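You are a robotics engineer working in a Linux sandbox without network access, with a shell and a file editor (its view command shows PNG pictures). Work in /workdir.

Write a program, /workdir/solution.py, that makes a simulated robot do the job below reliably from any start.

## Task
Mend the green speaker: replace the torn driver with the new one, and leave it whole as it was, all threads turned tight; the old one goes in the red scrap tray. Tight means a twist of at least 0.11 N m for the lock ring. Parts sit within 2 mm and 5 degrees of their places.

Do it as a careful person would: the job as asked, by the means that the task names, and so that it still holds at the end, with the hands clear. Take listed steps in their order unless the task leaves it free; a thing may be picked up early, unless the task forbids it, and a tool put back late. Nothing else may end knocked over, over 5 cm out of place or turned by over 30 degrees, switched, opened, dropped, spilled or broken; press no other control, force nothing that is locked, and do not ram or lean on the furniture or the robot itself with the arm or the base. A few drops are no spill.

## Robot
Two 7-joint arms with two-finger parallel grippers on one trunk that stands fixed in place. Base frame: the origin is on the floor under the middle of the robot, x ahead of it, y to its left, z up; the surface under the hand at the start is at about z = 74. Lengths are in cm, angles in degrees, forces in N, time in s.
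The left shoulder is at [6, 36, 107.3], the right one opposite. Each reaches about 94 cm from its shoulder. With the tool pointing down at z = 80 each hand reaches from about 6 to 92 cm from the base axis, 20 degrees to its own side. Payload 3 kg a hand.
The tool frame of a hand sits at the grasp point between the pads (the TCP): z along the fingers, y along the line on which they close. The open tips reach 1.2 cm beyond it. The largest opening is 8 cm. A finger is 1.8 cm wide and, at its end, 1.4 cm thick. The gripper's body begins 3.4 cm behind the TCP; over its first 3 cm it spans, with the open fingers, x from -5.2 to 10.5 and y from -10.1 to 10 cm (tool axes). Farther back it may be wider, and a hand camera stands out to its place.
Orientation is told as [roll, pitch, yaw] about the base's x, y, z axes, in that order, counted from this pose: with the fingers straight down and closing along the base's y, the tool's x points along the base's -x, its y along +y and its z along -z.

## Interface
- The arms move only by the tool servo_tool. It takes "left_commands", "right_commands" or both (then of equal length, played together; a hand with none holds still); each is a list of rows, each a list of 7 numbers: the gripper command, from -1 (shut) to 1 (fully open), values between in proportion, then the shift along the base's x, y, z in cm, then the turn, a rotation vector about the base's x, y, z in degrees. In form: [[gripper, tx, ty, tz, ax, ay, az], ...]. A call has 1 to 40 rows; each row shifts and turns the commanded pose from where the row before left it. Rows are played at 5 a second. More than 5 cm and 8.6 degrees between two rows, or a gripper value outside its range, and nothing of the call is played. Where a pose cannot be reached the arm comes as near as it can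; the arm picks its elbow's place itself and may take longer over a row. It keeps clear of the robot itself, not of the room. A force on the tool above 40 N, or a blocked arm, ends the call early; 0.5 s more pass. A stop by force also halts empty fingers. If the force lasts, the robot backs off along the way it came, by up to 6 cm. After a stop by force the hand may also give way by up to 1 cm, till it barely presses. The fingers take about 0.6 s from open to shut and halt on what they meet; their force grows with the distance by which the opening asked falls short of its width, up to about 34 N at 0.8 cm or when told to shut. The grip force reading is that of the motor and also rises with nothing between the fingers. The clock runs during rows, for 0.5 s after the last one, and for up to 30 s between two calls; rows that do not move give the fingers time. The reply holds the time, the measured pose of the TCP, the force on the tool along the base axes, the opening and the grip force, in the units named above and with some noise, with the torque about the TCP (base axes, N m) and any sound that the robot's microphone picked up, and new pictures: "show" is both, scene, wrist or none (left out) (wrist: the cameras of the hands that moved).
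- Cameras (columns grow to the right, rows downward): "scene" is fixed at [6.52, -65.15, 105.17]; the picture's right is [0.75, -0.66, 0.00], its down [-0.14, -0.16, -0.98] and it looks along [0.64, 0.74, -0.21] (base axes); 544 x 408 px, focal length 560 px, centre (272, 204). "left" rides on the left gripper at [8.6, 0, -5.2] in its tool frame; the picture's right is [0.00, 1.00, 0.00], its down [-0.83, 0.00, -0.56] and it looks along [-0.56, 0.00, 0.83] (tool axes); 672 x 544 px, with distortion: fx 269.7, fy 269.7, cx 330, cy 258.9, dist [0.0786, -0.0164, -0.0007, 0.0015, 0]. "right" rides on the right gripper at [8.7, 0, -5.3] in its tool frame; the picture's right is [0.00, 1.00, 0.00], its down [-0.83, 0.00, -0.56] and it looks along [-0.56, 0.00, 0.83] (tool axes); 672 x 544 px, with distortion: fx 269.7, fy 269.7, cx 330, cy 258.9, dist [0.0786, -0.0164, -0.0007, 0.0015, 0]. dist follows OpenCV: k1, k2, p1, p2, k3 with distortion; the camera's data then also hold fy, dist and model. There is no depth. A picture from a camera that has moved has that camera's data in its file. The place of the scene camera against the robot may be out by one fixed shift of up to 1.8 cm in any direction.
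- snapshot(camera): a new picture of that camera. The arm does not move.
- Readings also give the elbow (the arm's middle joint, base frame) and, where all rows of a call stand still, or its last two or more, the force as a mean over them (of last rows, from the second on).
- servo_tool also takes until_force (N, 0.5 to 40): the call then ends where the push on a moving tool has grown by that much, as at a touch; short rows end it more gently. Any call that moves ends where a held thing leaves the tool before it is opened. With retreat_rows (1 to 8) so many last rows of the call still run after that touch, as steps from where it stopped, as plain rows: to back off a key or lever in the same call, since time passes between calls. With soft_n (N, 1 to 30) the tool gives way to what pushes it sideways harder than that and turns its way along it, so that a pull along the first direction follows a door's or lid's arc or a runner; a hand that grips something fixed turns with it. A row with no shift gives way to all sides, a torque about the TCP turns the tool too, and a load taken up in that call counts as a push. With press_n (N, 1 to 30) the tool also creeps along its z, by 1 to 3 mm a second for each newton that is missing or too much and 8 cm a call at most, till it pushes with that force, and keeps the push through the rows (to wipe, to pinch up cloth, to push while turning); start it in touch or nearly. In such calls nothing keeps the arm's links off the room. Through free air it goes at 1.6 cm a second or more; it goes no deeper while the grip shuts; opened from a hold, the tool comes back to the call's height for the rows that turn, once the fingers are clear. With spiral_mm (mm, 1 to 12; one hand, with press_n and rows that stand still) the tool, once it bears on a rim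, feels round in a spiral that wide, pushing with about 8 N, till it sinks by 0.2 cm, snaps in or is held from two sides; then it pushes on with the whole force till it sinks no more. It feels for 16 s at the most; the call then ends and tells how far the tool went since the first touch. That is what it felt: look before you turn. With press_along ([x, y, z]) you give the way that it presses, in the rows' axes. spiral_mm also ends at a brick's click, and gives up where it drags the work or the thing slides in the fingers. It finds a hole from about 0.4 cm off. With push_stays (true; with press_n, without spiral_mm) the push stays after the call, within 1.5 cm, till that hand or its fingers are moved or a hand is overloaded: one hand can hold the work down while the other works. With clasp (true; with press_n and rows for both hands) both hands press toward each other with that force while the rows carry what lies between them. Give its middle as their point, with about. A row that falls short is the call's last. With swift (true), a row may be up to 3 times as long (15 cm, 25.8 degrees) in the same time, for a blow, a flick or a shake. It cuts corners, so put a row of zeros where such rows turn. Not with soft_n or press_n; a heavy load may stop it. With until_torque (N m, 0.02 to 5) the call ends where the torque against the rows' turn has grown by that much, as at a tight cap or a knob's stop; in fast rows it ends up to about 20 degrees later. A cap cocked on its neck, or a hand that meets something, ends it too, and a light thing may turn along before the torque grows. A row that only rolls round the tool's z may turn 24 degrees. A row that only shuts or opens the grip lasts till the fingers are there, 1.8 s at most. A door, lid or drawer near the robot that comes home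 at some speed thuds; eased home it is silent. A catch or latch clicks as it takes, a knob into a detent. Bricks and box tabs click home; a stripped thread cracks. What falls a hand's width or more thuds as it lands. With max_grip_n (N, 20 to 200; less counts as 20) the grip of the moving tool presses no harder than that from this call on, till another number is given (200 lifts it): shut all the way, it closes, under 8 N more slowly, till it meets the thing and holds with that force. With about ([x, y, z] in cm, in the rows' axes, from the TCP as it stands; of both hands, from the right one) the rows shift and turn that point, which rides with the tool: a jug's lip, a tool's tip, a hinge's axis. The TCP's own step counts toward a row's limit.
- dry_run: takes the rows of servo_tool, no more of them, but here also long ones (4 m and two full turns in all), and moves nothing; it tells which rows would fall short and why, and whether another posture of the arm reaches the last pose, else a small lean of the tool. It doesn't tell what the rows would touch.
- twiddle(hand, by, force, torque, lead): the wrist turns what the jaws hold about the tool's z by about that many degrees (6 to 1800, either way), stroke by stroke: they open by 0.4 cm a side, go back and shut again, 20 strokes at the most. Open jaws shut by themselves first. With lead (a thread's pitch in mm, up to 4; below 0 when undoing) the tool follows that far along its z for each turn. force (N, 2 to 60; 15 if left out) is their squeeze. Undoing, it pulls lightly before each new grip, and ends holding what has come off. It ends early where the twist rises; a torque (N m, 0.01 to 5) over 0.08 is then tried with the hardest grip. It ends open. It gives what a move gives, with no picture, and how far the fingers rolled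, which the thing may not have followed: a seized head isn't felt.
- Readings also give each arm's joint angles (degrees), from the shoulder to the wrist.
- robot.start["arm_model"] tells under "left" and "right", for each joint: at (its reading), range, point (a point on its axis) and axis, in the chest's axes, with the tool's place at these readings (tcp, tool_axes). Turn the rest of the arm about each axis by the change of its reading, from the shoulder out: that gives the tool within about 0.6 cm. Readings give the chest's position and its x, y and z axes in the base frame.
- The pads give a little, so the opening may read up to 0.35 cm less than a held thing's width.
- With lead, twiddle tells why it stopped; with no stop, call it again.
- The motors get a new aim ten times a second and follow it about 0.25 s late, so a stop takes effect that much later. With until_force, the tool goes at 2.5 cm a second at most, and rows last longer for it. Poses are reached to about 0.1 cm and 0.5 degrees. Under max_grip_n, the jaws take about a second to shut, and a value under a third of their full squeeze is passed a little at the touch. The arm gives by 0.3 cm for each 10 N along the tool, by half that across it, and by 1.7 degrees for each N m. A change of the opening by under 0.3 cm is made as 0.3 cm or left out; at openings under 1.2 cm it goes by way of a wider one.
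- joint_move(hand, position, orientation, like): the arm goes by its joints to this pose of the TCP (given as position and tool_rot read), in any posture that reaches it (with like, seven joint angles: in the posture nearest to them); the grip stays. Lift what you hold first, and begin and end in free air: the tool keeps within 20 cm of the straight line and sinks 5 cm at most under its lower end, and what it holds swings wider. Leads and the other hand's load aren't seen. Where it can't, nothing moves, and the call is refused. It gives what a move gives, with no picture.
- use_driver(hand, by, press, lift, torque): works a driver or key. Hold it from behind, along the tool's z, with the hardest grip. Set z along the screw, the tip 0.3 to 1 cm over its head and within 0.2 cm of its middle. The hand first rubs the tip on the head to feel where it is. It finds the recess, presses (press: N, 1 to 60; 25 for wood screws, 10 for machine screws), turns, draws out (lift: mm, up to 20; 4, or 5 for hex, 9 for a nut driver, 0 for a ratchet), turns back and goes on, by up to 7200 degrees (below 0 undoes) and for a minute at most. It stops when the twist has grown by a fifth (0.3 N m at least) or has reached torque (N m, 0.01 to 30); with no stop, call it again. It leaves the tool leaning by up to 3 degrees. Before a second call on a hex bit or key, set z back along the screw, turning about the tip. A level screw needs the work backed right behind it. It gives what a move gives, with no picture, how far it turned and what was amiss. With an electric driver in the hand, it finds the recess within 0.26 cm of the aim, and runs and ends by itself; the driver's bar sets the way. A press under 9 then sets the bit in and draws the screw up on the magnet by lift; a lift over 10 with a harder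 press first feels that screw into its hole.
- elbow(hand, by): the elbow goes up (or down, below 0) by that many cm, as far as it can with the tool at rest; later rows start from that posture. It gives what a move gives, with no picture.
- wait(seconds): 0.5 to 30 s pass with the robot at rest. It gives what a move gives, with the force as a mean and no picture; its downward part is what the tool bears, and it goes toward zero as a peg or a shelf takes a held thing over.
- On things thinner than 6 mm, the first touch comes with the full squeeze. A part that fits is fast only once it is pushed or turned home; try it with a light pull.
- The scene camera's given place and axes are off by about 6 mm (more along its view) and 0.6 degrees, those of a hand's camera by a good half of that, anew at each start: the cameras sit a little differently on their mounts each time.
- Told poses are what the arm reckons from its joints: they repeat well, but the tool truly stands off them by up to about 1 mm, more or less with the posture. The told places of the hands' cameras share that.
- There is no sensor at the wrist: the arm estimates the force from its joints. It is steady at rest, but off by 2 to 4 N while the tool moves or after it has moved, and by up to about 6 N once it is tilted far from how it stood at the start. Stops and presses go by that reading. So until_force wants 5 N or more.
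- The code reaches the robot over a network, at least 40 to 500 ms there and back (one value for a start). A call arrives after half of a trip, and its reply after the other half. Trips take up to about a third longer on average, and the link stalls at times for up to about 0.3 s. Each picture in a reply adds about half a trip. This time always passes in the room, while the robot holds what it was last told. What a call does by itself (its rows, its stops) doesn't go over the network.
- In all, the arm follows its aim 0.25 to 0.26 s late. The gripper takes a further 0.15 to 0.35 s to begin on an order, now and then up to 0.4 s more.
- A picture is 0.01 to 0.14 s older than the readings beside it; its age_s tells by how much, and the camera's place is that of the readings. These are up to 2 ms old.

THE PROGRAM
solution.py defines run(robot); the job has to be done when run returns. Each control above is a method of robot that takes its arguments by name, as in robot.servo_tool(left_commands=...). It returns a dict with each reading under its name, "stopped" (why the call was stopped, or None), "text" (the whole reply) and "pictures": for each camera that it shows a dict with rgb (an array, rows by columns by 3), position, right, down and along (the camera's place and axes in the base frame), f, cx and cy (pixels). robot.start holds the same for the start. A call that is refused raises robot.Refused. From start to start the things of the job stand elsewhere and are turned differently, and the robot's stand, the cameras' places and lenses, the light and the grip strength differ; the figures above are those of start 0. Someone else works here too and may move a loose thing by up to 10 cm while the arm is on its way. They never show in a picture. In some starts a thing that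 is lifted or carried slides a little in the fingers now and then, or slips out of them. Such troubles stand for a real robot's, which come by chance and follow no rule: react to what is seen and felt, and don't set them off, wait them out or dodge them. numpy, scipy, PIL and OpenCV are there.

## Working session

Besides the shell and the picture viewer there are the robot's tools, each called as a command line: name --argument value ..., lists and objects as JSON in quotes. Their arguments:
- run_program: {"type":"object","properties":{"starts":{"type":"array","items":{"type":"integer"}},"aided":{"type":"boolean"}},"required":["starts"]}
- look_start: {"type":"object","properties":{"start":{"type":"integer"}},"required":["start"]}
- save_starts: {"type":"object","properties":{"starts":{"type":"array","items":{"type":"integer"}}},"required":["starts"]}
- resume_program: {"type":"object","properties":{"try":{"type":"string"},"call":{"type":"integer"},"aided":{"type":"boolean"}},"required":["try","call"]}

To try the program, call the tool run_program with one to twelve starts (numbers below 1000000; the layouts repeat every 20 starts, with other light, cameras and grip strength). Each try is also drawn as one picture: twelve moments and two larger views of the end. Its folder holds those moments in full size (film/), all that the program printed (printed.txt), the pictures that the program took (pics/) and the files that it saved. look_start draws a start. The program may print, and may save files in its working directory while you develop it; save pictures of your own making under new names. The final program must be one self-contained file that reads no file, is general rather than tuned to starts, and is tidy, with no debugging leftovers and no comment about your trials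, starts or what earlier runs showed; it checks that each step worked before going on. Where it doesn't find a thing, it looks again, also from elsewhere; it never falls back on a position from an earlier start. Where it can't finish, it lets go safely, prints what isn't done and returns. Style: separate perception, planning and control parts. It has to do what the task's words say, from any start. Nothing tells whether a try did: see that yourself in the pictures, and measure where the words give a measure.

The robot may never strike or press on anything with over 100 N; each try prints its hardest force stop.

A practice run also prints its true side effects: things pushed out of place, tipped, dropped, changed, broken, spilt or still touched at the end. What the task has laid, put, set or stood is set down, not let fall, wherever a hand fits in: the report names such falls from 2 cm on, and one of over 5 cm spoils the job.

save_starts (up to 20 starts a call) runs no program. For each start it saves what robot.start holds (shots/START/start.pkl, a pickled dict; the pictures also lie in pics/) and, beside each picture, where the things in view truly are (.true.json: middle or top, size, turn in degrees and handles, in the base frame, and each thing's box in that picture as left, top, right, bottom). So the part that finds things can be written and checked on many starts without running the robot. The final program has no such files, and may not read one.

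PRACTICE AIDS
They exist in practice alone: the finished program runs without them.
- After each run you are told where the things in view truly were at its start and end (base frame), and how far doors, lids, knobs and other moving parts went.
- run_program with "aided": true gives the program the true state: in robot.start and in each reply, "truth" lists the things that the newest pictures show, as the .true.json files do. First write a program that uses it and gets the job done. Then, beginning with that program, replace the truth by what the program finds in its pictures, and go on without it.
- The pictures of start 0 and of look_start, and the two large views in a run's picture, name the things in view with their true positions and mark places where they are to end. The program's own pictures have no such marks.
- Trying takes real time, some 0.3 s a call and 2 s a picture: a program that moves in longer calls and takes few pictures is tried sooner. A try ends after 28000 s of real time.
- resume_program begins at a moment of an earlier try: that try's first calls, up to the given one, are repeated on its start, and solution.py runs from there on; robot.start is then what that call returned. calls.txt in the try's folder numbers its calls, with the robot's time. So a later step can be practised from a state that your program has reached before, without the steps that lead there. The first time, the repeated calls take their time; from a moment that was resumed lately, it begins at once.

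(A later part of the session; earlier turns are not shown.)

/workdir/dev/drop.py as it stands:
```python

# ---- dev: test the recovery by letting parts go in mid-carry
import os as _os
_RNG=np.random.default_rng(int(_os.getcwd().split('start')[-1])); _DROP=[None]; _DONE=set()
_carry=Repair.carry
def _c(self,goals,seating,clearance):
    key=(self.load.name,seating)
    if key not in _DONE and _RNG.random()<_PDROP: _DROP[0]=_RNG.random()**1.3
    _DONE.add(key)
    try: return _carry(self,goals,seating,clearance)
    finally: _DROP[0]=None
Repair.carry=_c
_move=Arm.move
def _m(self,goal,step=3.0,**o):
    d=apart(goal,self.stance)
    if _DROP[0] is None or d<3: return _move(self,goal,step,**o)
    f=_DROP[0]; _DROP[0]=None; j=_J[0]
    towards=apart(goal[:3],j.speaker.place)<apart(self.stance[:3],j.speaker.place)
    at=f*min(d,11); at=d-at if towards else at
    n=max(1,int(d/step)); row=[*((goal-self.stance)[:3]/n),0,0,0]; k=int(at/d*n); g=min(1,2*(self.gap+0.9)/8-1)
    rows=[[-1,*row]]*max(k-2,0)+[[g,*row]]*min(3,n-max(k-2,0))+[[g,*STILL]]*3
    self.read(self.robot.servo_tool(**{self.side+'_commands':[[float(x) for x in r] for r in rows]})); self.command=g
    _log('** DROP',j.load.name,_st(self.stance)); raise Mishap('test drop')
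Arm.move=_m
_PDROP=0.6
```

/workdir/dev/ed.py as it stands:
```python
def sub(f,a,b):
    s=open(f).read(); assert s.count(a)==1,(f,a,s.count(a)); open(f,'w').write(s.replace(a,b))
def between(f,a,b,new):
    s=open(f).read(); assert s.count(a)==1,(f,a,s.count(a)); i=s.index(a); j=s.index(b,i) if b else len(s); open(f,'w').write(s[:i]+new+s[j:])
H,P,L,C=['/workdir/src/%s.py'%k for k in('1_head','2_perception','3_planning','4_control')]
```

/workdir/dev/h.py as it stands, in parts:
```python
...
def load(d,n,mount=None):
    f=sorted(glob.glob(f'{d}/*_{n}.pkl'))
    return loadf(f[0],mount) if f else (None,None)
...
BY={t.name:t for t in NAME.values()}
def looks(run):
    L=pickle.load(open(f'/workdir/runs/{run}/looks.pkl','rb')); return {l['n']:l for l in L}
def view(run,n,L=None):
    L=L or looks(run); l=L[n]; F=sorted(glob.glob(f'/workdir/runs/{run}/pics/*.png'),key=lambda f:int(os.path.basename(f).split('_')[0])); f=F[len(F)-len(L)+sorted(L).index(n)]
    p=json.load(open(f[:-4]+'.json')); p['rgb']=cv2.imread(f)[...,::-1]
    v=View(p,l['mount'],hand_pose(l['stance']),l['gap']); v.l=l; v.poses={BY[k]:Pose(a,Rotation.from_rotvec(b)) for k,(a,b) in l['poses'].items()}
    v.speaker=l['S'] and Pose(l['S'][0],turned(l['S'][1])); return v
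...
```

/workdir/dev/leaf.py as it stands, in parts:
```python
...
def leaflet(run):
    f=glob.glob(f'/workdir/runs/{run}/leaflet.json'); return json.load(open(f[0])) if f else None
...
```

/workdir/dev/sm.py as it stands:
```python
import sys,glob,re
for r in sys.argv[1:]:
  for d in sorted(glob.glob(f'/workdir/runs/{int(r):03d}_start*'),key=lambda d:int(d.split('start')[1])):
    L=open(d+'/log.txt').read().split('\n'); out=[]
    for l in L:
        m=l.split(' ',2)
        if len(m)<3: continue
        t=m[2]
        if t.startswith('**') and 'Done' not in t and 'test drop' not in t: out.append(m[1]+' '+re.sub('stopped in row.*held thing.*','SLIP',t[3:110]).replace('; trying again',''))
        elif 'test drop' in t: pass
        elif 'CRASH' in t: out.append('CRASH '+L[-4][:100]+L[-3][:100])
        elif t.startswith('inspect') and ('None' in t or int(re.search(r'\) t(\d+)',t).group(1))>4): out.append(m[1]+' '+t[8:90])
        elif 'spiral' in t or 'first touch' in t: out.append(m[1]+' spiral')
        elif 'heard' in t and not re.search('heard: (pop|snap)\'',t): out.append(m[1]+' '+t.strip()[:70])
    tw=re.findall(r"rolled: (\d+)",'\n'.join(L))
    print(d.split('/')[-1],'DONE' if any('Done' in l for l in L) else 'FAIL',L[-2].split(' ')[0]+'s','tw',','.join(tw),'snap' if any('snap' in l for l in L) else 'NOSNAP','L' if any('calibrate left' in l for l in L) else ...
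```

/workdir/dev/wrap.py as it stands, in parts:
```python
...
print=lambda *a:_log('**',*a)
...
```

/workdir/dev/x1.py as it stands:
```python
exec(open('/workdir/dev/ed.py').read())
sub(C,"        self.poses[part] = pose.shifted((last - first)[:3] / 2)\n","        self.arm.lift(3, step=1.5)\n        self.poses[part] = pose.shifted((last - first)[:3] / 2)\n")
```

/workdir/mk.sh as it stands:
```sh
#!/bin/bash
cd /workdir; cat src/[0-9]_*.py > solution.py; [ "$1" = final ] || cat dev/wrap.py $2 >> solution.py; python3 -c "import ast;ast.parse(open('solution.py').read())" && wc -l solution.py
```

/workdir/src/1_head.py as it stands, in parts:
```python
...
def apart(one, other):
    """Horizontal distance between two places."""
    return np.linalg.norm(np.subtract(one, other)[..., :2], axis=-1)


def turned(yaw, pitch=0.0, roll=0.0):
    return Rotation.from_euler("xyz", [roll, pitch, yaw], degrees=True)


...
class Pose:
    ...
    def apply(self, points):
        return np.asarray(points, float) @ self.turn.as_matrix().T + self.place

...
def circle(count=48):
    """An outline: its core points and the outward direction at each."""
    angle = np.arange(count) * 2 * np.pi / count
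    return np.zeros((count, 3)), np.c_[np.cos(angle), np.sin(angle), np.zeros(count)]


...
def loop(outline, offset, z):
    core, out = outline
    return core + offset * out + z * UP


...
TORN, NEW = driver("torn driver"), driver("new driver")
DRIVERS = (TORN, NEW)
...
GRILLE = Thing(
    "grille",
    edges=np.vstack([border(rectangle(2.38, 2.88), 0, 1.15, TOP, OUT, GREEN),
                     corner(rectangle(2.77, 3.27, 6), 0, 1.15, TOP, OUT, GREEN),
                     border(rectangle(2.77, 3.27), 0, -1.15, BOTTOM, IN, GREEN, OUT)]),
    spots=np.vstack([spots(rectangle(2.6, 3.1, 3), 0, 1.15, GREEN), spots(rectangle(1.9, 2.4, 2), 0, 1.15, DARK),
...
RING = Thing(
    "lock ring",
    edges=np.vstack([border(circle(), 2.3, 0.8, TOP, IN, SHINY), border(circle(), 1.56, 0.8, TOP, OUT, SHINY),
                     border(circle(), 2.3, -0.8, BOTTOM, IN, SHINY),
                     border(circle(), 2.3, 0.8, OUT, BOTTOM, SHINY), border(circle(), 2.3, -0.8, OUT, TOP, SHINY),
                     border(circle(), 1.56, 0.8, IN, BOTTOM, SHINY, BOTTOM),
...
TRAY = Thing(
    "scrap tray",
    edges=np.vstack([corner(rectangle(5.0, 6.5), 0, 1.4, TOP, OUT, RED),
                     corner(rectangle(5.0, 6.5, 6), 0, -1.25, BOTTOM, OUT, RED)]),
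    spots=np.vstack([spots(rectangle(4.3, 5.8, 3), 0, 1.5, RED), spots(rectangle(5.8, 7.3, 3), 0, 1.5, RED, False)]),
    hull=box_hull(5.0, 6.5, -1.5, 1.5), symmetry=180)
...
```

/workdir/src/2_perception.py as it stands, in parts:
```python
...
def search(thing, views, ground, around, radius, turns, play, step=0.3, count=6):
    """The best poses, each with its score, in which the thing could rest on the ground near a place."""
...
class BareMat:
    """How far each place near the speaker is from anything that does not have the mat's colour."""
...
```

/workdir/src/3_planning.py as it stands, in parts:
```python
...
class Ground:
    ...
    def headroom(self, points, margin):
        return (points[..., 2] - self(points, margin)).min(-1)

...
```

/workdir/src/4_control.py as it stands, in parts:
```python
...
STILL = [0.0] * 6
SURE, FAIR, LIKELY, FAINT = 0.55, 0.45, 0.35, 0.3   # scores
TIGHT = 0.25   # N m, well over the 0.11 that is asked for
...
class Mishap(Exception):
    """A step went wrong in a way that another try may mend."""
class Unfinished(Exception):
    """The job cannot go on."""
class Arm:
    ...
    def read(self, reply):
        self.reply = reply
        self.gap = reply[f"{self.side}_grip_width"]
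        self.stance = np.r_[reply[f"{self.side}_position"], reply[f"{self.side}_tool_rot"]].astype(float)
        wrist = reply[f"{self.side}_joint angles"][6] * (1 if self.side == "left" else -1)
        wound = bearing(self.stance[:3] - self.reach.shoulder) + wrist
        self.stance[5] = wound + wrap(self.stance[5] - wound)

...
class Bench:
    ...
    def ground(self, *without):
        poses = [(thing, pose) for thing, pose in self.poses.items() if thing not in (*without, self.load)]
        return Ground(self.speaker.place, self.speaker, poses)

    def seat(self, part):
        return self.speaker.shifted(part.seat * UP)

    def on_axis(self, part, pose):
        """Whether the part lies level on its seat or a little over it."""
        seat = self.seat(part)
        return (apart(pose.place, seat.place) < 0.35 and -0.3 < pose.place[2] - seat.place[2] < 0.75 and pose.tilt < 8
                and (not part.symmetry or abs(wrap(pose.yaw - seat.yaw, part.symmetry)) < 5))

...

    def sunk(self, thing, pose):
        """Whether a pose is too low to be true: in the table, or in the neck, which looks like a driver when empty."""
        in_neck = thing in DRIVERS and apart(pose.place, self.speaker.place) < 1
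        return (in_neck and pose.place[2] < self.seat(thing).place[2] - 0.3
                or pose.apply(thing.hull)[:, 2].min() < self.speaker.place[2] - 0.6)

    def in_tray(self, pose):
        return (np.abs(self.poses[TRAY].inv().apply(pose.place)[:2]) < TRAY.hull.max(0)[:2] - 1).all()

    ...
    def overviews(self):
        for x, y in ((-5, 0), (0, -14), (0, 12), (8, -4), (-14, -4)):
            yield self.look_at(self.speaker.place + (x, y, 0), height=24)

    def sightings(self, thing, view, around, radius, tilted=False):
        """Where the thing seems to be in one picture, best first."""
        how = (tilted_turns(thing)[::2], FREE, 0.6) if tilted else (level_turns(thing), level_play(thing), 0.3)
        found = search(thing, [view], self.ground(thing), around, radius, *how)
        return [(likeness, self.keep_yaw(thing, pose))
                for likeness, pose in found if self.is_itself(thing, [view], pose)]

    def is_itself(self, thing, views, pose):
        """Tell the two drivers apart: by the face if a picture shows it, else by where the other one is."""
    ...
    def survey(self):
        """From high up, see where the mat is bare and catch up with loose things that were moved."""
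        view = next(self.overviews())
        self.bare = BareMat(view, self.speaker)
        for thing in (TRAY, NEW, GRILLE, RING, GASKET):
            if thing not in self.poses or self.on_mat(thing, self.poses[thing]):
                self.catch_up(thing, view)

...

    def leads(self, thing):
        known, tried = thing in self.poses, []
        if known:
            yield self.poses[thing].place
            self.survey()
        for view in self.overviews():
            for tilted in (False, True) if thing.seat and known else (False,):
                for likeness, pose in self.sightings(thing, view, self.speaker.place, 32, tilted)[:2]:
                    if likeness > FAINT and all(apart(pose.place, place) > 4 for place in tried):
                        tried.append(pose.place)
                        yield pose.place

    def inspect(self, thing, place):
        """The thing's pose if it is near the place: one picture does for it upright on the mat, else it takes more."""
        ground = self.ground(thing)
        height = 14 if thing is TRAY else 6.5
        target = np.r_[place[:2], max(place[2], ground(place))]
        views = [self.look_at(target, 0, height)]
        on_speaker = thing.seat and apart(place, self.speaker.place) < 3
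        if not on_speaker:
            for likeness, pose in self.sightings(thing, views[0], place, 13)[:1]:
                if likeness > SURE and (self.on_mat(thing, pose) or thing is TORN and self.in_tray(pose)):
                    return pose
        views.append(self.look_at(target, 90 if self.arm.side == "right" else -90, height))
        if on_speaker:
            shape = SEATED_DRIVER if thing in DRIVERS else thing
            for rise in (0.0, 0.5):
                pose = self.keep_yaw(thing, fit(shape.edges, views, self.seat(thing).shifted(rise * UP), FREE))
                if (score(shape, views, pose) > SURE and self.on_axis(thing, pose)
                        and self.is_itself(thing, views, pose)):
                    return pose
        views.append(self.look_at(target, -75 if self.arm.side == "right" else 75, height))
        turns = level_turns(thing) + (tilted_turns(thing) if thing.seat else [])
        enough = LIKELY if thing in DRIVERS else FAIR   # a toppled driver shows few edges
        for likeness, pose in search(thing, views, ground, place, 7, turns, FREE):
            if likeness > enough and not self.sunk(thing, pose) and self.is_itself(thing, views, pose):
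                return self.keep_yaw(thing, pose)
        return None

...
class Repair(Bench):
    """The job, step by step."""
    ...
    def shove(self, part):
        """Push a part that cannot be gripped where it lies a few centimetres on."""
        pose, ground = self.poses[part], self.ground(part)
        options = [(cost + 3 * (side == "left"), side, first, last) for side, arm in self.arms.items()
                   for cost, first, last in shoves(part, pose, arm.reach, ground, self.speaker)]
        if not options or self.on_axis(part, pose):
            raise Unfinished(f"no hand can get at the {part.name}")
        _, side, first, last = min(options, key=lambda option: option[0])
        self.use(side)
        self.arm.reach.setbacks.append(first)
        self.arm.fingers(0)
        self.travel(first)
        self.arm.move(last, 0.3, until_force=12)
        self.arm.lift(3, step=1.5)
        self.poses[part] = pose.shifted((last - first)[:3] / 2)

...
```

View /workdir/view/a.png

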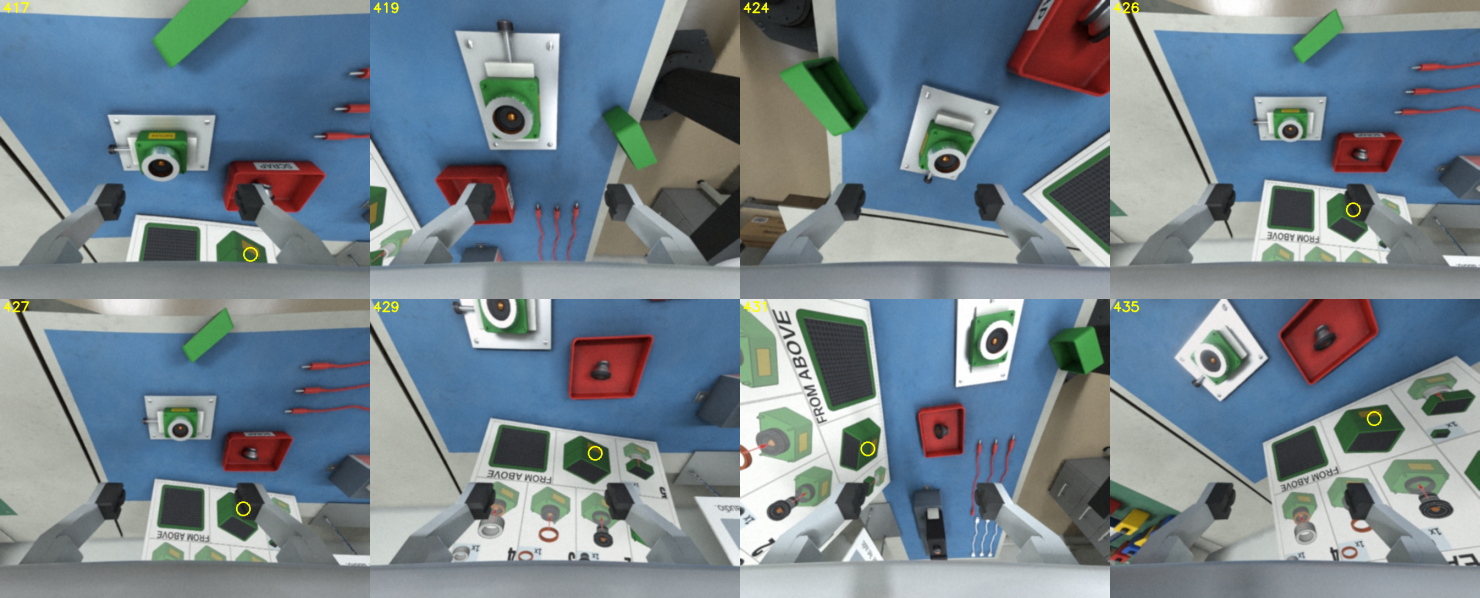

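```bash
cd /workdir && cat > dev/t12.py <<'E'
exec(open('/workdir/dev/t7.py').read().split("if __name__")[0])
for run,n,th,true in (('050_start119',427,GRILLE,(-13.9,3.6)),('049_start116',214,NEW,(14.3,-5.6)),('050_start120',226,NEW,(-6.1,-19.3)),('049_start118',166,TORN,(1.1,23.7)),('049_start106',370,NEW,(10.9,-12.4)),('049_start115',402,RING,None),('050_start116',52,GRILLE,None),('049_start117',270,TORN,None),('049_start109',442,RING,(-10.1,0.7))):
    L=looks(run); k=[k for k in sorted(L) if k>=n-3 and L[k]['stance'][2]>95][0]; v=view(run,k,L)
    j=Repair(Rb); j.speaker=v.speaker; j.poses=dict(v.poses); S=j.speaker.place; B=BareMat(v,j.speaker)
    far=cv2.distanceTransform(np.uint8(B.room==0),cv2.DIST_L2,5)*B.CELL; B2=BareMat(v,j.speaker); B2.room=far
    print(run,k,th.name,true)
    for tilted in (False,True):
        t=time.time(); F=j.sightings(th,v,S,32,tilted)
        print('   ',[f'{s:.2f}({p.place[0]-S[0]:.0f},{p.place[1]-S[1]:.0f})d{B2(p.place):.1f}' for s,p in F[:6] if s>0.2],'%.0fs'%(time.time()-t))
E
python3 dev/t12.py
```

```text
050_start119 426 grille (-13.9, 3.6)
    ['0.25(23,-3)d3.8', '0.25(32,15)d9.0', '0.25(32,15)d9.0', '0.24(32,15)d9.5', '0.21(33,16)d10.0', '0.21(24,4)d3.9'] 2s
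    ['0.38(29,14)d6.9', '0.37(31,15)d8.5', '0.37(30,14)d7.7', '0.30(28,14)d5.2', '0.29(-14,3)d1.8', '0.28(-14,3)d1.1'] 3s
049_start116 213 new driver (14.3, -5.6)
    ['0.53(-0,-0)d4.8', '0.43(5,15)d1.8'] 0s
    ['0.87(14,-6)d0.5', '0.86(14,-6)d0.8', '0.55(14,-22)d0.5', '0.46(15,-21)d0.5', '0.45(13,-5)d0.0', '0.44(14,-5)d0.0'] 3s
050_start120 223 new driver (-6.1, -19.3)
    [] 0s
    ['0.69(-6,-19)d0.5', '0.68(-6,-19)d0.5', '0.39(-7,-19)d0.0', '0.34(-6,-21)d1.4', '0.34(-6,-19)d0.5', '0.33(-6,-21)d1.4'] 3s
049_start118 164 torn driver (1.1, 23.7)
    ['0.21(1,23)d0.0'] 0s
    ['0.84(1,23)d0.5', '0.70(1,24)d1.0', '0.41(-0,20)d0.0', '0.33(13,14)d2.9', '0.22(1,22)d0.0'] 3s
049_start106 368 new driver (10.9, -12.4)
    ['0.69(11,-12)d0.5', '0.53(-0,-0)d4.5'] 0s
    ['0.99(11,-13)d0.5', '0.99(11,-13)d0.5', '0.99(11,-13)d0.5', '0.97(11,-12)d0.5', '0.95(11,-12)d0.2', '0.94(11,-13)d0.5'] 3s
049_start115 400 lock ring None
    [] 0s
    ['0.96(-5,1)d0.0', '0.78(3,-22)d1.2', '0.76(16,-21)d0.5', '0.75(10,-21)d0.8', '0.75(9,-22)d0.8', '0.73(15,-21)d0.7'] 4s
050_start116 51 grille None
    ['0.27(28,1)d3.5', '0.26(29,1)d3.8', '0.24(29,-5)d3.2', '0.22(30,13)d7.0', '0.20(29,-5)d3.9', '0.20(29,-5)d3.9'] 1s
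    ['0.35(28,11)d4.8', '0.33(29,12)d5.3', '0.28(26,11)d2.8', '0.27(28,9)d4.0', '0.27(28,-5)d2.4', '0.27(29,1)d3.8'] 3s
049_start117 268 torn driver None
    [] 0s
    ['0.35(7,-21)d0.2', '0.35(5,-21)d0.5', '0.29(8,-22)d0.8', '0.27(-11,-21)d0.0', '0.27(-2,-22)d0.5', '0.26(-12,-21)d0.3'] 3s
049_start109 440 lock ring (-10.1, 0.7)
    ['1.00(-10,1)d0.0', '0.72(-10,1)d0.0'] 0s
    ['1.00(-10,1)d0.0', '1.00(-10,1)d0.0', '1.00(-6,0)d0.0', '0.96(-6,1)d0.0', '0.85(-15,-13)d1.0', '0.84(-15,-12)d1.0'] 4s
```

```bash
cd /workdir && python3 - <<'E'
exec(open('/workdir/dev/ed.py').read())
between(C,"    def sunk(self, thing, pose):","    def in_tray(self, pose):",'''    def can_rest(self, thing, pose, ground):
        """Rule out what only looks like the thing: the empty neck, say, or a drawing on the leaflet."""
        hull = pose.apply(thing.hull)
        in_neck = thing in DRIVERS and apart(pose.place, self.speaker.place) < 1
        if in_neck and pose.place[2] < self.seat(thing).place[2] - 0.3:
            return False
        return hull[:, 2].min() > self.speaker.place[2] - 0.6 and ground.headroom(hull, 0.5) < 1.0

''')
sub(C,"if likeness > enough and not self.sunk(thing, pose) and self.is_itself(thing, views, pose):","if likeness > enough and self.can_rest(thing, pose, ground) and self.is_itself(thing, views, pose):")
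between(C,"    def leads(self, thing):","    def inspect(self, thing, place):",'''    def leads(self, thing):
        known, tried = thing in self.poses, []
        if known:
            yield self.poses[thing].place
            self.survey()
        for view in self.overviews():
            bare = BareMat(view, self.speaker)
            for tilted in (False, True) if thing.seat and known else (False,):
                hints = [pose for likeness, pose in self.sightings(thing, view, self.speaker.place, 32, tilted)
                         if likeness > FAINT and self.in_work_area(thing, pose, bare)]
                for pose in hints[:2]:
                    if all(apart(pose.place, place) > 4 for place in tried):
                        tried.append(pose.place)
                        yield pose.place

    def in_work_area(self, thing, pose, bare):
        """Whether the thing would be on the clamp, in the tray or next to bare mat."""
        beside = pose.place + loop(circle(), thing.hull[:, 0].max() + 0.7, 0)
        return (apart(pose.place, self.speaker.place) < 9 or TRAY in self.poses and self.in_tray(pose)
                or bare(beside).any())

''')
sub(C,"0.55, 0.45, 0.35, 0.3 ","0.55, 0.45, 0.35, 0.25 ")
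sub(C,'raise Unfinished(f"no hand can get at','raise Mishap(f"no hand can get at')
E
cat > dev/t11.py <<'E'
exec(open('/workdir/dev/t7.py').read().split("if __name__")[0])
import re
n_all=0
for d in sorted(glob.glob('runs/04[4-9]_*')+glob.glob('runs/05*')):
    run=d[5:]; L=looks(run); K=sorted(L)
    for l in open(d+'/log.txt'):
        m=re.search(r'#(\d+) inspect (.*?) \((.*?)\) t(\d+) y\S+ s(\S+)',l)
        if not m: continue
        n=int(m.group(1)); th=BY[m.group(2)]; nx=[k for k in K if k>n]
        if not nx or th.name not in L[nx[0]]['poses']: continue
        e=L[nx[0]]; poses={BY[k]:Pose(a,Rotation.from_rotvec(b)) for k,(a,b) in e['poses'].items()}; p=poses[th]; S=e['S']
        if np.linalg.norm(p.place-S[0]-eval(m.group(3)))>0.1: continue
        j=Repair(Rb); j.speaker=Pose(S[0],turned(S[1])); j.poses=poses
        if j.on_axis(th,p): continue
        g=j.ground(th); n_all+=1
        ov=[k for k in K if k<=n and L[k]['stance'][2]>95 and L[k]['S']]
        wa=j.in_work_area(th,p,BareMat(view(run,ov[-1],L),j.speaker)) if ov else True
        hr=g.headroom(p.apply(th.hull),0.5)
        if not j.can_rest(th,p,g) or hr>0.4 or not wa: print(run,n,th.name,m.group(3),'t'+m.group(4),'head %.2f'%hr,j.can_rest(th,p,g),wa)
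print(n_all)
E
python3 dev/t11.py
```

```text
047_start109 317 new driver 0.02,-0.03,4.17 t3 head -2.50 False True
047_start109 336 new driver -0.01,-0.01,4.16 t2 head -2.51 False True
047_start109 359 new driver -0.02,0.02,4.16 t2 head -2.50 False True
047_start109 383 new driver -0.02,0.01,4.17 t3 head -2.49 False True
047_start110 469 lock ring -16.16,-16.88,-1.17 t120 head -3.55 False False
049_start115 472 lock ring 23.77,13.93,3.19 t123 head 0.82 True True
049_start115 501 lock ring 24.22,14.43,3.16 t59 head 0.80 True True
050_start116 74 grille 26.21,15.69,4.63 t88 head 0.81 True True
050_start116 103 grille 25.12,14.86,5.93 t92 head 2.72 False True
050_start116 124 grille 26.23,15.78,4.83 t88 head 1.11 False True
050_start116 144 grille 25.89,15.69,5.53 t86 head 2.11 False False
050_start116 163 grille 28.75,15.90,5.00 t51 head 1.21 False False
050_start119 435 grille 26.09,17.76,4.78 t90 head 0.94 True True
462
numpy/_core/fromnumeric.py:3860: RuntimeWarning: Mean of empty slice.
  return _methods._mean(a, axis=axis, dtype=dtype,
numpy/_core/_methods.py:136: RuntimeWarning: invalid value encountered in divide
  ret = um.true_divide(
```

```bash
cd /workdir && python3 - <<'E'
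exec(open('/workdir/dev/ed.py').read())
sub(C,"ground.headroom(hull, 0.5) < 1.0","ground.headroom(hull, 0.5) < 0.7")
E
./mk.sh dev dev/drop.py
```

```text
1540 solution.py
```

run_program --starts '[119,121,122,123,124,125]' --aided true

```text
start 119: the program ran to its end; ended at 441 s after 172 calls; force stops 0; side effects: mend torn on the floor; picture: runs/051_start119/film.png
truly, at the start (base frame, cm): new driver middle [54.8, -16.9, 75.3], turned 77.0 degrees; green grille middle [64.5, -13.0, 79.0], turned -90.0 degrees; scrap top [72.5, 4.0, 74.4], turned -90.0 degrees; red plug middle [55.0, 10.2, 74.5], turned -180.0 degrees; red plug middle [59.0, 11.0, 74.5], turned -180.0 degrees; red plug middle [63.0, 10.6, 74.5], turned -180.0 degrees; red audio lead middle [55.0, 25.6, 74.2]; red audio lead middle [59.0, 26.4, 74.2]; red audio lead middle [63.0, 26.0, 74.2]; red scrap tray middle [72.5, 4.0, 75.5], turned -90.0 degrees; red plug middle [55.0, 41.0, 74.5], turned 0.0 degrees; red plug middle [59.0, 41.8, 74.5], turned 0.0 degrees; red plug middle [63.0, 41.4, 74.5], turned 0.0 degrees
truly, at the end (base frame, cm): new driver middle [54.8, -16.9, 75.3], turned 77.0 degrees; orange gasket middle [60.6, 0.1, 74.2], turned -94.0 degrees; lock ring middle [62.4, -26.9, 74.8], turned 90.0 degrees; green grille middle [54.5, -7.9, 75.1], turned -90.0 degrees; torn driver middle [46.8, 46.8, 1.3], turned 146.0 degrees; scrap top [72.5, 4.0, 74.4], turned -90.0 degrees; slim white plug middle [53.0, 47.0, 74.4], turned -180.0 degrees; red plug middle [55.0, 41.0, 74.5], turned 0.0 degrees; slim white plug middle [57.0, 46.4, 74.4], turned -180.0 degrees; red plug middle [59.0, 41.8, 74.5], turned 0.0 degrees; slim white plug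 middle [61.0, 46.8, 74.4], turned -180.0 degrees; red plug middle [63.0, 41.4, 74.5], turned 0.0 degrees; red audio lead middle [55.0, 25.6, 74.2]; red audio lead middle [59.0, 26.4, 74.2]

start 121: the program ran to its end; ended at 1002 s after 458 calls; force stops 1, the hardest at 40 N; side effects: none; picture: runs/051_start121/film.png
truly, at the start (base frame, cm): new driver middle [57.2, -11.6, 75.3], turned 22.0 degrees; green grille middle [54.5, 2.0, 79.0], turned -90.0 degrees; scrap top [62.5, 19.0, 74.4], turned -90.0 degrees; red plug middle [49.0, 26.0, 74.5], turned -180.0 degrees; red plug middle [53.0, 25.6, 74.5], turned -180.0 degrees; red plug middle [45.0, 25.2, 74.5], turned -180.0 degrees; red scrap tray middle [62.5, 19.0, 75.5], turned -90.0 degrees; red audio lead middle [45.0, 40.6, 74.2]; red audio lead middle [53.0, 41.0, 74.2]; red audio lead middle [49.0, 41.4, 74.2]
truly, at the end (base frame, cm): new driver middle [54.5, 2.0, 77.9], turned 75.0 degrees; orange gasket middle [54.5, 2.0, 79.2], turned 53.0 degrees; lock ring middle [54.5, 2.0, 78.9], turned 137.0 degrees; green grille middle [54.5, 2.0, 79.0], turned -90.0 degrees; torn driver middle [62.6, 17.1, 75.7], turned -140.0 degrees; scrap top [62.5, 19.0, 74.4], turned -90.0 degrees; red audio lead middle [45.0, 40.6, 74.2]; red audio lead middle [49.0, 41.4, 74.2]; slim white plug middle [43.0, 62.0, 74.4], turned -180.0 degrees; slim white plug middle [47.0, 61.4, 74.4], turned -180.0 degrees; red audio lead middle [53.0, 41.0, 74.2]; slim white plug middle [51.0, 61.8, 74.4], turned -180.0 degrees; red plug middle [45.0, 25.2, 74.5], turned -180.0 degrees; small red speaker middle [61.0, -63.5, 77.3], turned -94.0 degrees; red plug middle [49.0, 26.0, 74.5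], turned -180.0 degrees; red plug middle [53.0, 25.6, 74.5], turned -180.0 degrees

start 122: the program ran to its end; ended at 1518 s after 696 calls; force stops 0; side effects: none; picture: runs/051_start122/film.png
truly, at the start (base frame, cm): new driver middle [58.5, -14.8, 75.3], turned -70.0 degrees; green grille middle [64.5, 2.0, 79.0], turned -90.0 degrees; scrap top [72.5, 19.0, 74.4], turned -90.0 degrees; red plug middle [55.0, 25.2, 74.5], turned -180.0 degrees; red plug middle [59.0, 26.0, 74.5], turned -180.0 degrees; red plug middle [63.0, 25.6, 74.5], turned -180.0 degrees; red audio lead middle [55.0, 40.6, 74.2]; red audio lead middle [59.0, 41.4, 74.2]; red scrap tray middle [72.5, 19.0, 75.5], turned -90.0 degrees; red audio lead middle [63.0, 41.0, 74.2]
truly, at the end (base frame, cm): new driver middle [64.5, 2.1, 77.9], turned -57.0 degrees; orange gasket middle [61.4, -13.9, 75.9], turned 0.0 degrees; lock ring middle [55.5, -7.1, 74.8], turned -43.0 degrees; green grille middle [54.5, 2.3, 75.1], turned -89.0 degrees; torn driver middle [71.1, 19.4, 75.7], turned -138.0 degrees; scrap top [72.5, 19.0, 74.4], turned -90.0 degrees; red plug middle [55.0, 56.0, 74.5], turned 0.0 degrees; red audio lead middle [55.0, 40.6, 74.2]; slim white plug middle [53.0, 62.0, 74.4], turned -180.0 degrees; red audio lead middle [59.0, 41.4, 74.2]; red plug middle [59.0, 56.8, 74.5], turned 0.0 degrees; slim white plug middle [57.0, 61.4, 74.4], turned -180.0 degrees; red plug middle [63.0, 56.4, 74.5], turned 0.0 degrees; red audio lead middle [63.0, 41.0, 74.2]; slim white plug middle [61.0, 61.8, 74.4], turned -180.0 degrees; red plug middle [55.0, 25.2, 74.5], turned -180.0 degrees

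start 123: the program ran to its end; ended at 375 s after 151 calls; force stops 0; side effects: mend ring on the floor; picture: runs/051_start123/film.png
truly, at the start (base frame, cm): new driver middle [78.6, -18.4, 75.3], turned -180.0 degrees; green grille middle [69.5, -8.0, 79.0], turned -90.0 degrees; scrap top [77.5, 9.0, 74.4], turned -90.0 degrees; red plug middle [60.0, 15.2, 74.5], turned -180.0 degrees; red plug middle [64.0, 16.0, 74.5], turned -180.0 degrees; red plug middle [68.0, 15.6, 74.5], turned -180.0 degrees; red audio lead middle [60.0, 30.6, 74.2]; red audio lead middle [64.0, 31.4, 74.2]; red audio lead middle [68.0, 31.0, 74.2]; red scrap tray middle [77.5, 9.0, 75.5], turned -90.0 degrees; red plug middle [60.0, 46.0, 74.5], turned 0.0 degrees
truly, at the end (base frame, cm): new driver middle [78.6, -18.4, 75.3], turned -180.0 degrees; orange gasket middle [69.5, -8.0, 79.2], turned -90.0 degrees; green grille middle [58.1, -8.4, 75.1], turned -89.0 degrees; torn driver middle [69.5, -8.0, 77.9], turned -90.0 degrees; scrap top [77.5, 9.0, 74.4], turned -90.0 degrees; slim white plug middle [58.0, 52.0, 74.4], turned -180.0 degrees; red plug middle [60.0, 46.0, 74.5], turned 0.0 degrees; slim white plug middle [62.0, 51.4, 74.4], turned -180.0 degrees; red plug middle [64.0, 46.8, 74.5], turned 0.0 degrees; slim white plug middle [66.0, 51.8, 74.4], turned -180.0 degrees; red audio lead middle [60.0, 30.6, 74.2]; red plug middle [68.0, 46.4, 74.5], turned 0.0 degrees; red audio lead middle [64.0, 31.4, 74.2]

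start 124: the program ran to its end; ended at 573 s after 304 calls; force stops 0; side effects: none; picture: runs/051_start124/film.png
truly, at the start (base frame, cm): new driver middle [56.0, -30.1, 75.3], turned 36.0 degrees; green grille middle [54.5, -13.0, 79.0], turned -90.0 degrees; scrap top [62.5, 4.0, 74.4], turned -90.0 degrees; red scrap tray middle [62.5, 4.0, 75.5], turned -90.0 degrees; red plug middle [53.0, 10.6, 74.5], turned -180.0 degrees; red plug middle [49.0, 11.0, 74.5], turned -180.0 degrees; red audio lead middle [53.0, 26.0, 74.2]; red plug middle [45.0, 10.2, 74.5], turned -180.0 degrees; red audio lead middle [49.0, 26.4, 74.2]; red audio lead middle [45.0, 25.6, 74.2]; leaflet middle [87.3, -10.0, 87.3], turned -95.0 degrees; red plug middle [53.0, 41.4, 74.5], turned 0.0 degrees; red plug middle [49.0, 41.8, 74.5], turned 0.0 degrees
truly, at the end (base frame, cm): new driver middle [54.5, -12.9, 77.9], turned 37.0 degrees; orange gasket middle [54.5, -13.0, 79.2], turned -85.0 degrees; lock ring middle [47.9, -22.9, 74.8], turned 89.0 degrees; green grille middle [44.5, -13.0, 75.1], turned -90.0 degrees; torn driver middle [62.7, 4.2, 75.7], turned -83.0 degrees; scrap top [62.5, 4.0, 74.4], turned -90.0 degrees; red scrap tray middle [62.5, 4.0, 75.5], turned -90.0 degrees; red plug middle [45.0, 10.2, 74.5], turned -180.0 degrees; red plug middle [53.0, 10.6, 74.5], turned -180.0 degrees; red plug middle [49.0, 11.0, 74.5], turned -180.0 degrees; red plug middle [49.0, 41.8, 74.5], turned 0.0 degrees; red plug middle [53.0, 41.4, 74.5], turned 0.0 degrees; leaflet middle [87.3, -10.0, 87.3], turned -95.0 degrees; red audio lead middle [45.0, 25.6, 74.2]; red audio lead middle [49.0, 26.4, 74.2]; red audio lead middle [53.0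, 26.0, 74.2]

start 125: the program ran to its end; ended at 765 s after 386 calls; force stops 0; side effects: none; picture: runs/051_start125/film.png
truly, at the start (base frame, cm): new driver middle [61.1, -24.0, 75.3], turned 161.0 degrees; green grille middle [59.5, -8.0, 79.0], turned -90.0 degrees; scrap top [67.5, 9.0, 74.4], turned -90.0 degrees; red plug middle [58.0, 15.6, 74.5], turned -180.0 degrees; red plug middle [54.0, 16.0, 74.5], turned -180.0 degrees; red scrap tray middle [67.5, 9.0, 75.5], turned -90.0 degrees; red plug middle [50.0, 15.2, 74.5], turned -180.0 degrees; red audio lead middle [58.0, 31.0, 74.2]; red audio lead middle [54.0, 31.4, 74.2]; red audio lead middle [50.0, 30.6, 74.2]; leaflet middle [93.9, -0.3, 87.3], turned -98.0 degrees
truly, at the end (base frame, cm): new driver middle [59.4, -8.0, 77.9], turned 163.0 degrees; green grille middle [59.5, -8.0, 79.0], turned -90.0 degrees; torn driver middle [67.6, 9.1, 75.7], turned -89.0 degrees; scrap top [67.5, 9.0, 74.4], turned -90.0 degrees; slim white plug middle [48.0, 52.0, 74.4], turned -180.0 degrees; red plug middle [50.0, 46.0, 74.5], turned 0.0 degrees; slim white plug middle [52.0, 51.4, 74.4], turned -180.0 degrees; red plug middle [54.0, 46.8, 74.5], turned 0.0 degrees; slim white plug middle [56.0, 51.8, 74.4], turned -180.0 degrees; red plug middle [58.0, 46.4, 74.5], turned 0.0 degrees; red audio lead middle [50.0, 30.6, 74.2]; red audio lead middle [54.0, 31.4, 74.2]; red audio lead middle [58.0, 31.0, 74.2]
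```

```bash
cd /workdir && python3 dev/sm.py 51 | sed 's/ | true [^;]*//g' | sed -E 's/(#[0-9]+ [a-z ]+ None; ){3,}/[None...] /g' | cut -c1-2200
```

```text
051_start119 FAIL 441s tw  snap  #110 ~ servo_t ['heard: thud'] (0,1,-1); #110 DROP torn driver (3.55,7.62,8.51)(0,-0,0); [None...] #169 Stopped: the torn driver is not to be found. Not done: put the torn driver in the tray, seat the new driver
051_start121 DONE 1002s tw 824 snap L #54 DROP lock ring (-5.32,-7.29,8.23)(0,-0,1); #65 lock ring (-8.74,-11.60,0.81) t179 y-146 s0.92; #99 lock ring (-9.13,11.35,2.23) t90 y16 s0.98; #158 DROP gasket (-4.51,6.14,7.73)(-0,0,0); #169 gasket (-0.27,0.25,5.33) t6 y19 s0.92; #179 gasket: the fingers missed the gasket; #190 gasket (-0.58,0.49,5.28) t13 y-1 s1.00; #249 DROP new driver (0.49,-2.29,8.50)(0,-0,-0); #261 new driver None; #273 new driver None; #286 new driver (12.18,0.49,1.92) t65 y-8 s0.76; #300 DROP new driver (8.03,-3.57,6.52)(0,0,67); #315 new driver (13.37,-0.65,1.67) t74 y-5 s0.37; #423 spiral
051_start122 FAIL 1518s tw  snap L #57 DROP lock ring (-3.15,-2.06,8.42)(0,-0,250); #67 lock ring (-1.26,-0.46,5.67) t33 y-4 s0.49; #114 DROP gasket (-7.43,9.06,7.81)(-0,-0,-1); #148 DROP torn driver (3.62,7.63,8.49)(-0,-0,-0); #160 torn driver None; #173 torn driver (-5.48,15.75,1.99) t66 y33 s0.60; #218 DROP new driver (-2.97,-8.37,8.46)(-0,0,-0); #230 new driver (-8.43,-15.76,0.38) t179 y172 s0.77; #267 new driver (-0.76,-14.67,1.83) t67 y22 s0.61; #297 new driver: SLIP; #308 new driver (-5.50,-10.84,1.86) t67 y19 s0.61; #367 DROP gasket (-1.84,3.19,7.62)(-0,-0,-0); #378 gasket (-7.06,4.45,1.46) t43 y2 s1.00; #409 gasket (-1.06,-14.63,1.83) t90 y1 s0.99; #435 gasket (-4.60,-15.43,1.91) t90 y-32 s0.94; #464 gasket (-8.03,9.06,1.89) t90 y-1 s0.97; #495 gasket (0.17,-15.94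,1.88) t90 y-1 s1.00; #520 gasket (-9.17,9.01,1.87) t90 y-1 s0.97; #552 gasket (-1.39,-16.60,1.86) t90 y-47 s0.95; #585 gasket (-8.02,9.92,1.86) t90 y-0 s0.99; #614 gasket (-4.71,-17.16,1.86) t90 y-31 s1.00; #644 gasket (1.14,-15.25,1.87) t90 y-46 s0.88; #673 gasket (-9.00,9.91,1.88) t90 y-0 s0.99; #691 Stopped: 12 tries with the gasket have failed. Not done: put the gasket back, screw the lock ring tight, sn
051_start123 FAIL 375s tw  snap  #60 DROP lock ring (-3.15,-1.32,8.35)(-0,0,240); #61 ~ servo_t ['heard: thud, thud'] (1,2,-0); [None...] #148 Stopped: the lock ring is not to be found. Not done: take off the lock ring, take off the gasket, put the t
051_start124 FAIL 572s tw  snap  #202 DROP lock ring (-2.59,3.10,8.15)(-0,0,0); #214 lock ring (-9.15,7.91,0.80) t179 y180 s0.85; #243 lock ring (-8.62,-12.58,2.25) t89 y84 s0.82; #257 lock ring: the arm fell short of its goal; #268 lock ring: the arm fell short of its goal; #272 lock ring: the arm fell short of its goal; #276 lock ring: the arm fell short of its goal; #280 lock ring: the arm fell short of its goal; #284 lock ring: the arm fell short of its goal; #288 lock ring: the arm fell short of its goal; #292 lock ring: the arm fell short of its goal; #296 lock ring: the arm fell short of its goal; #300 lock ring: the arm fell short of its goal; #301 Stopped: 12 tries with the lock ring have failed. Not done: screw the lock ring tight, snap the grille on.; #304 The hand could not be drawn all the way back: the arm fell short of its goal.
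051_start125 DONE 765s tw 782 snap  #59 DROP lock ring (-3.74,4.75,9.40)(-1,-1,0); #70 lock ring (0.65,1.31,5.68) t31 y-3 s0.75; #108 DROP gasket (-3.85,-3.10,7.69)(0,0,0); #119 gasket (-1.15,-1.81,5.08) t17 y-3 s1.00; #239 DROP lock ring (0.10,0.02,8.19)(0,-0,-0); #250 lock ring None; #263 lock ring (-7.70,0.03,3.13) t180 y-177 s0.79; #299 lock ring (-8.81,10.19,2.33) t90 y90 s0.83
```

```bash
cd /workdir && sed -n '/#214/,$p' runs/051_start124/log.txt | cut -c1-210 | head -24; python3 - <<'E'
import numpy as np
np.set_printoptions(precision=1,suppress=True,linewidth=200)
st=np.load('/workdir/runs/051_start124/stances.npy'); print(st[-62:-36])
E
echo; sed -n '/#378/,/#520/p' runs/051_start122/log.txt | cut -c1-150; echo; grep -A4 '#166 insp' runs/049_start115/log.txt | cut -c1-150;  grep -A7 '#180 insp' runs/049_start117/log.txt | cut -c1-150
```

```text
406 #214 inspect lock ring (-9.15,7.91,0.80) t179 y180 s0.85 | true (-9.1,10.8,7.1) t1
432 #223   grasp lock ring right (-9.35,8.15,1.68)(-0,-25,-45) gap 4.45 hold (-0.09,-0.00,-0.92)
447 #230   touch -0.24 F(0,-2,1) 
450 #232   let go (-8.19,-11.98,2.69)(0,55,0)
469 #243 inspect lock ring (-8.62,-12.58,2.25) t89 y84 s0.82 | true (-8.6,-12.6,2.3) t90
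501 #253   grasp lock ring right (-9.18,-12.59,2.62)(-0,55,181) gap 4.52 hold (-0.02,-0.00,-0.68)
507 #256    ~ servo_t ['right hand out of reach, approached as far as the arm can: row 1 (row 1: joint 5, 6 at its end (1 is at the shoulder); short by 2.1 cm and 1.0 degrees'] (-0,-0,-1)
508 #257    ~ servo_t ['right hand out of reach, approached as far as the arm can: row 3 (row 3: joint 5, 6 at its end (1 is at the shoulder); short by 0.7 cm and 1.0 degrees'] (0,-1,-1)
508 #257 ** lock ring: the arm fell short of its goal; trying again
511 #259    ~ servo_t ['right hand out of reach, approached as far as the arm can: row 1 (row 1: joint 5, 6 at its end (1 is at the shoulder); short by 1.0 cm and 1.0 degrees'] (-1,-1,-1)
512 #260    ~ servo_t ['right hand out of reach, approached as far as the arm can: row 3 (row 3: joint 5, 6 at its end (1 is at the shoulder); short by 0.7 cm and 1.0 degrees'] (-1,-2,-1)
533 #267    ~ servo_t ['right hand out of reach, approached as far as the arm can: row 1 (row 1: joint 5, 6 at its end (1 is at the shoulder); short by 0.9 cm and 1.0 degrees'] (-1,-1,-1)
534 #268    ~ servo_t ['right hand out of reach, approached as far as the arm can: row 2 (row 2: joint 5, 6 at its end (1 is at the shoulder); short by 1.0 cm and 1.0 degrees'] (-1,-1,-0)
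534 #268 ** lock ring: the arm fell short of its goal; trying again
536 #270    ~ servo_t ['right hand out of reach, approached as far as the arm can: row 3 (row 3: joint 5, 6 at its end (1 is at the shoulder); short by 0.6 cm and 1.0 degrees'] (-0,0,-2)
538 #271    ~ servo_t ['right hand out of reach, approached as far as the arm can: row 1 (row 1: joint 5, 6 at its end (1 is at the shoulder); short by 1.9 cm and 1.0 degrees'] (-0,0,0)
539 #272    ~ servo_t ['right hand out of reach, approached as far as the arm can: row 2 (row 2: joint 5, 6 at its end (1 is at the shoulder); short by 1.0 cm and 1.0 degrees'] (-1,-1,-0)
539 #272 ** lock ring: the arm fell short of its goal; trying again
541 #274    ~ servo_t ['right hand out of reach, approached as far as the arm can: row 3 (row 3: joint 5, 6 at its end (1 is at the shoulder); short by 0.6 cm and 1.0 degrees'] (-0,-1,-2)
542 #275    ~ servo_t ['right hand out of reach, approached as far as the arm can: row 1 (row 1: joint 5, 6 at its end (1 is at the shoulder); short by 1.9 cm and 1.0 degrees'] (-1,-0,-1)
543 #276    ~ servo_t ['right hand out of reach, approached as far as the arm can: row 1 (row 1: joint 5, 6 at its end (1 is at the shoulder); short by 0.5 cm and 1.0 degrees'] (-1,-1,-1)
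543 #276 ** lock ring: the arm fell short of its goal; trying again
546 #278    ~ servo_t ['right hand out of reach, approached as far as the arm can: row 3 (row 3: joint 5, 6 at its end (1 is at the shoulder); short by 0.6 cm and 1.0 degrees'] (0,-1,-2)
547 #279    ~ servo_t ['right hand out of reach, approached as far as the arm can: row 1 (row 1: joint 5, 6 at its end (1 is at the shoulder); short by 2.4 cm and 2.0 degrees'] (-1,-1,-1)
[[ 54.6 -13.   82.7   0.    0.   90. ]
 [ 54.7 -13.   82.8   0.3   0.  -74.7]
 [ 45.6 -25.   82.7   0.1  -0.1 -75.1]
 [ 49.7 -12.9  98.1  -0.3   0.    0.2]
 [ 49.7 -12.9  98.   -0.3   0.    0.1]
 [ 54.7 -13.   98.1   0.3   0.3   0.2]
 [ 54.7 -13.1  98.1   0.   -0.1 180.6]
 [ 45.5 -25.6  98.1   0.   -0.1 180.4]
 [ 45.3 -25.6  81.6   0.2  54.8 181. ]
 [ 45.5 -25.6  80.7  -0.2  55.2 180.6]
 [ 45.5 -25.6  76.7  -0.2  55.2 180.6]
 [ 45.5 -25.6  76.7  -0.2  55.2 180.6]
 [ 45.4 -25.6  83.   -0.2  55.2 180.6]
 [ 45.4 -25.7  82.8   0.1   0.4 180.5]
 [ 45.4 -25.7  82.8   0.1   0.4 180.5]
 [ 45.9 -24.8  82.7  -0.2   0.9 180.5]
 [ 45.9 -24.7  82.9  -0.2   0.9 180.5]
 [ 46.4 -24.1  82.8  -0.4   1.3 180.5]
 [ 46.9 -23.1  82.7  -0.3   2.  180.5]
 [ 47.  -23.1  76.7  -0.3   2.  180.5]
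 [ 47.  -23.1  76.7  -0.3   2.  180.5]
 [ 46.9 -23.1  80.2  -0.3   2.  180.5]
 [ 46.9 -23.2  81.6  -0.3   2.  180.5]
 [ 46.9 -23.   81.6  -0.3   2.  180.5]
 [ 47.8 -21.7  81.6  -0.3   2.  180.5]
 [ 48.2 -21.1  81.5  -0.5   2.4 180.5]]

830 #378 inspect gasket (-7.06,4.45,1.46) t43 y2 s1.00 | true (-7.1,4.4,1.5) t44
856 #390   grasp gasket right (-7.07,3.23,3.62)(-0,0,176) gap 0.54 hold (0.07,-1.21,-2.16)
879 #400   let go (-2.05,-14.80,4.46)(0,-0,-0)
897 #409 inspect gasket (-1.06,-14.63,1.83) t90 y1 s0.99 | true (-1.1,-14.6,1.8) t90
916 #417   grasp gasket right (-3.00,-14.77,2.46)(0,-25,16) gap 0.38 hold (1.47,-0.39,-1.36)
931 #425   let go (-4.27,-15.93,3.93)(0,64,-30)
952 #435 inspect gasket (-4.60,-15.43,1.91) t90 y-32 s0.94 | true (-4.6,-15.4,1.9) t90
975 #444   grasp gasket right (-4.61,-15.45,4.29)(-0,0,148) gap 0.38 hold (0.02,-0.02,-2.37)
999 #454   let go (-10.44,9.05,4.07)(-0,-35,-0)
1018 #464 inspect gasket (-8.03,9.06,1.89) t90 y-1 s0.97 | true (-8.0,9.1,1.9) t90
1044 #475   grasp gasket right (-8.01,9.08,4.25)(0,-0,179) gap 0.38 hold (0.01,0.02,-2.35)
1069 #485   let go (-1.33,-15.99,3.94)(-0,-35,-0)
1089 #495 inspect gasket (0.17,-15.94,1.88) t90 y-1 s1.00 | true (0.2,-15.9,1.9) t90
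1105 #502   grasp gasket right (0.16,-15.94,4.26)(0,0,-1) gap 0.38 hold (0.02,-0.00,-2.38)
1123 #510   let go (-8.51,8.98,4.38)(0,14,-0)
1141 #520 inspect gasket (-9.17,9.01,1.87) t90 y-1 s0.97 | true (-9.1,9.1,1.9) t90

326 #166 inspect gasket (-6.18,9.36,1.80) t90 y1 s0.99 | true (-6.0,9.6,1.9) t90
352 #177   grasp gasket right (-8.13,9.23,2.64)(0,-30,16) gap 0.35 hold (1.24,-0.41,-1.69)
371 #186   let go (4.95,-15.82,3.90)(-0,61,-15)
376 #190 inspect gasket (3.38,-17.84,0.20) t0 y2 s0.94 | true (3.9,-16.0,1.8) t98
382 #194 inspect torn driver (-0.04,-0.01,4.75) t1 y0 s0.84 | true (-0.1,0.0,3.9) t0
370 #180 inspect gasket (-3.22,13.41,2.07) t90 y1 s0.99 | true (-3.4,13.6,1.9) t90
401 #194   grasp gasket right (-3.20,13.44,4.41)(0,0,0) gap 0.35 hold (-0.01,-0.03,-2.33)
416 #202   let go (-8.40,-8.98,3.90)(-0,-35,1)
433 #212 inspect gasket (-7.38,-10.64,1.13) t28 y-5 s1.00 | true (-7.4,-10.6,1.1) t150
459 #225   grasp gasket right (-7.58,-12.10,2.83)(0,0,171) gap 0.46 hold (0.02,-1.48,-1.70)
480 #234   let go (-0.00,-14.49,2.89)(0,-0,1)
483 #237 inspect gasket (-0.11,-16.30,0.20) t0 y2 s0.87 | true (0.0,-16.0,2.0) t178
490 #242 inspect torn driver (0.00,0.05,4.72) t2 y0 s0.92 | true (0.0,0.1,3.9) t0
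```

```bash
cd /workdir && cat > solution.py <<'E'
import numpy as np
def show(t,r): print(t,np.round(r['right_position'],1),np.round(r['right_tool_rot']),r['right_joint angles'],r['right_elbow'],r.get('stopped'),[l[:160] for l in r['text'].split('\n') if 'reach' in l or 'joint_move' in l][:1])
def run(robot):
    r=robot.start; show('start',r)
    if 'arm_model' in r: print([j['range'] for j in r['arm_model']['right']['joints']] if 'joints' in r['arm_model']['right'] else r['arm_model']['right'])
    r=robot.servo_tool(right_commands=[[-1,0,0,2,0,0,0]]*5+[[-1,0,0,0,0,0,0]]); show('lift',r)
    r=robot.joint_move(hand='right',position=[float(x) for x in r['right_position']],orientation=[0,0,0],like=[7.0,-23.3,5.4,150.4,2.7,53.0,10.4]); show('jm',r); print(r['text'])
    r=robot.servo_tool(right_commands=[[-1,1,2,0,0,0,0]]*6+[[-1,0,0,0,0,0,0]]); show('move',r)
E
python3 - <<'E'
import pickle
s=pickle.load(open('/workdir/shots/0/start.pkl','rb')); m=s['arm_model']['right']; print(type(m), m.keys() if hasattr(m,'keys') else '')
print([j['range'] for j in (m['joints'] if 'joints' in m else m)])
E
```

```text
<class 'dict'> dict_keys(['at', 'range', 'point', 'axis', 'slides', 'tcp', 'tool_axes'])Traceback (most recent call last):
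  File "<stdin>", line 3, in <module>
TypeError: string indices must be integers, not 'str'
```

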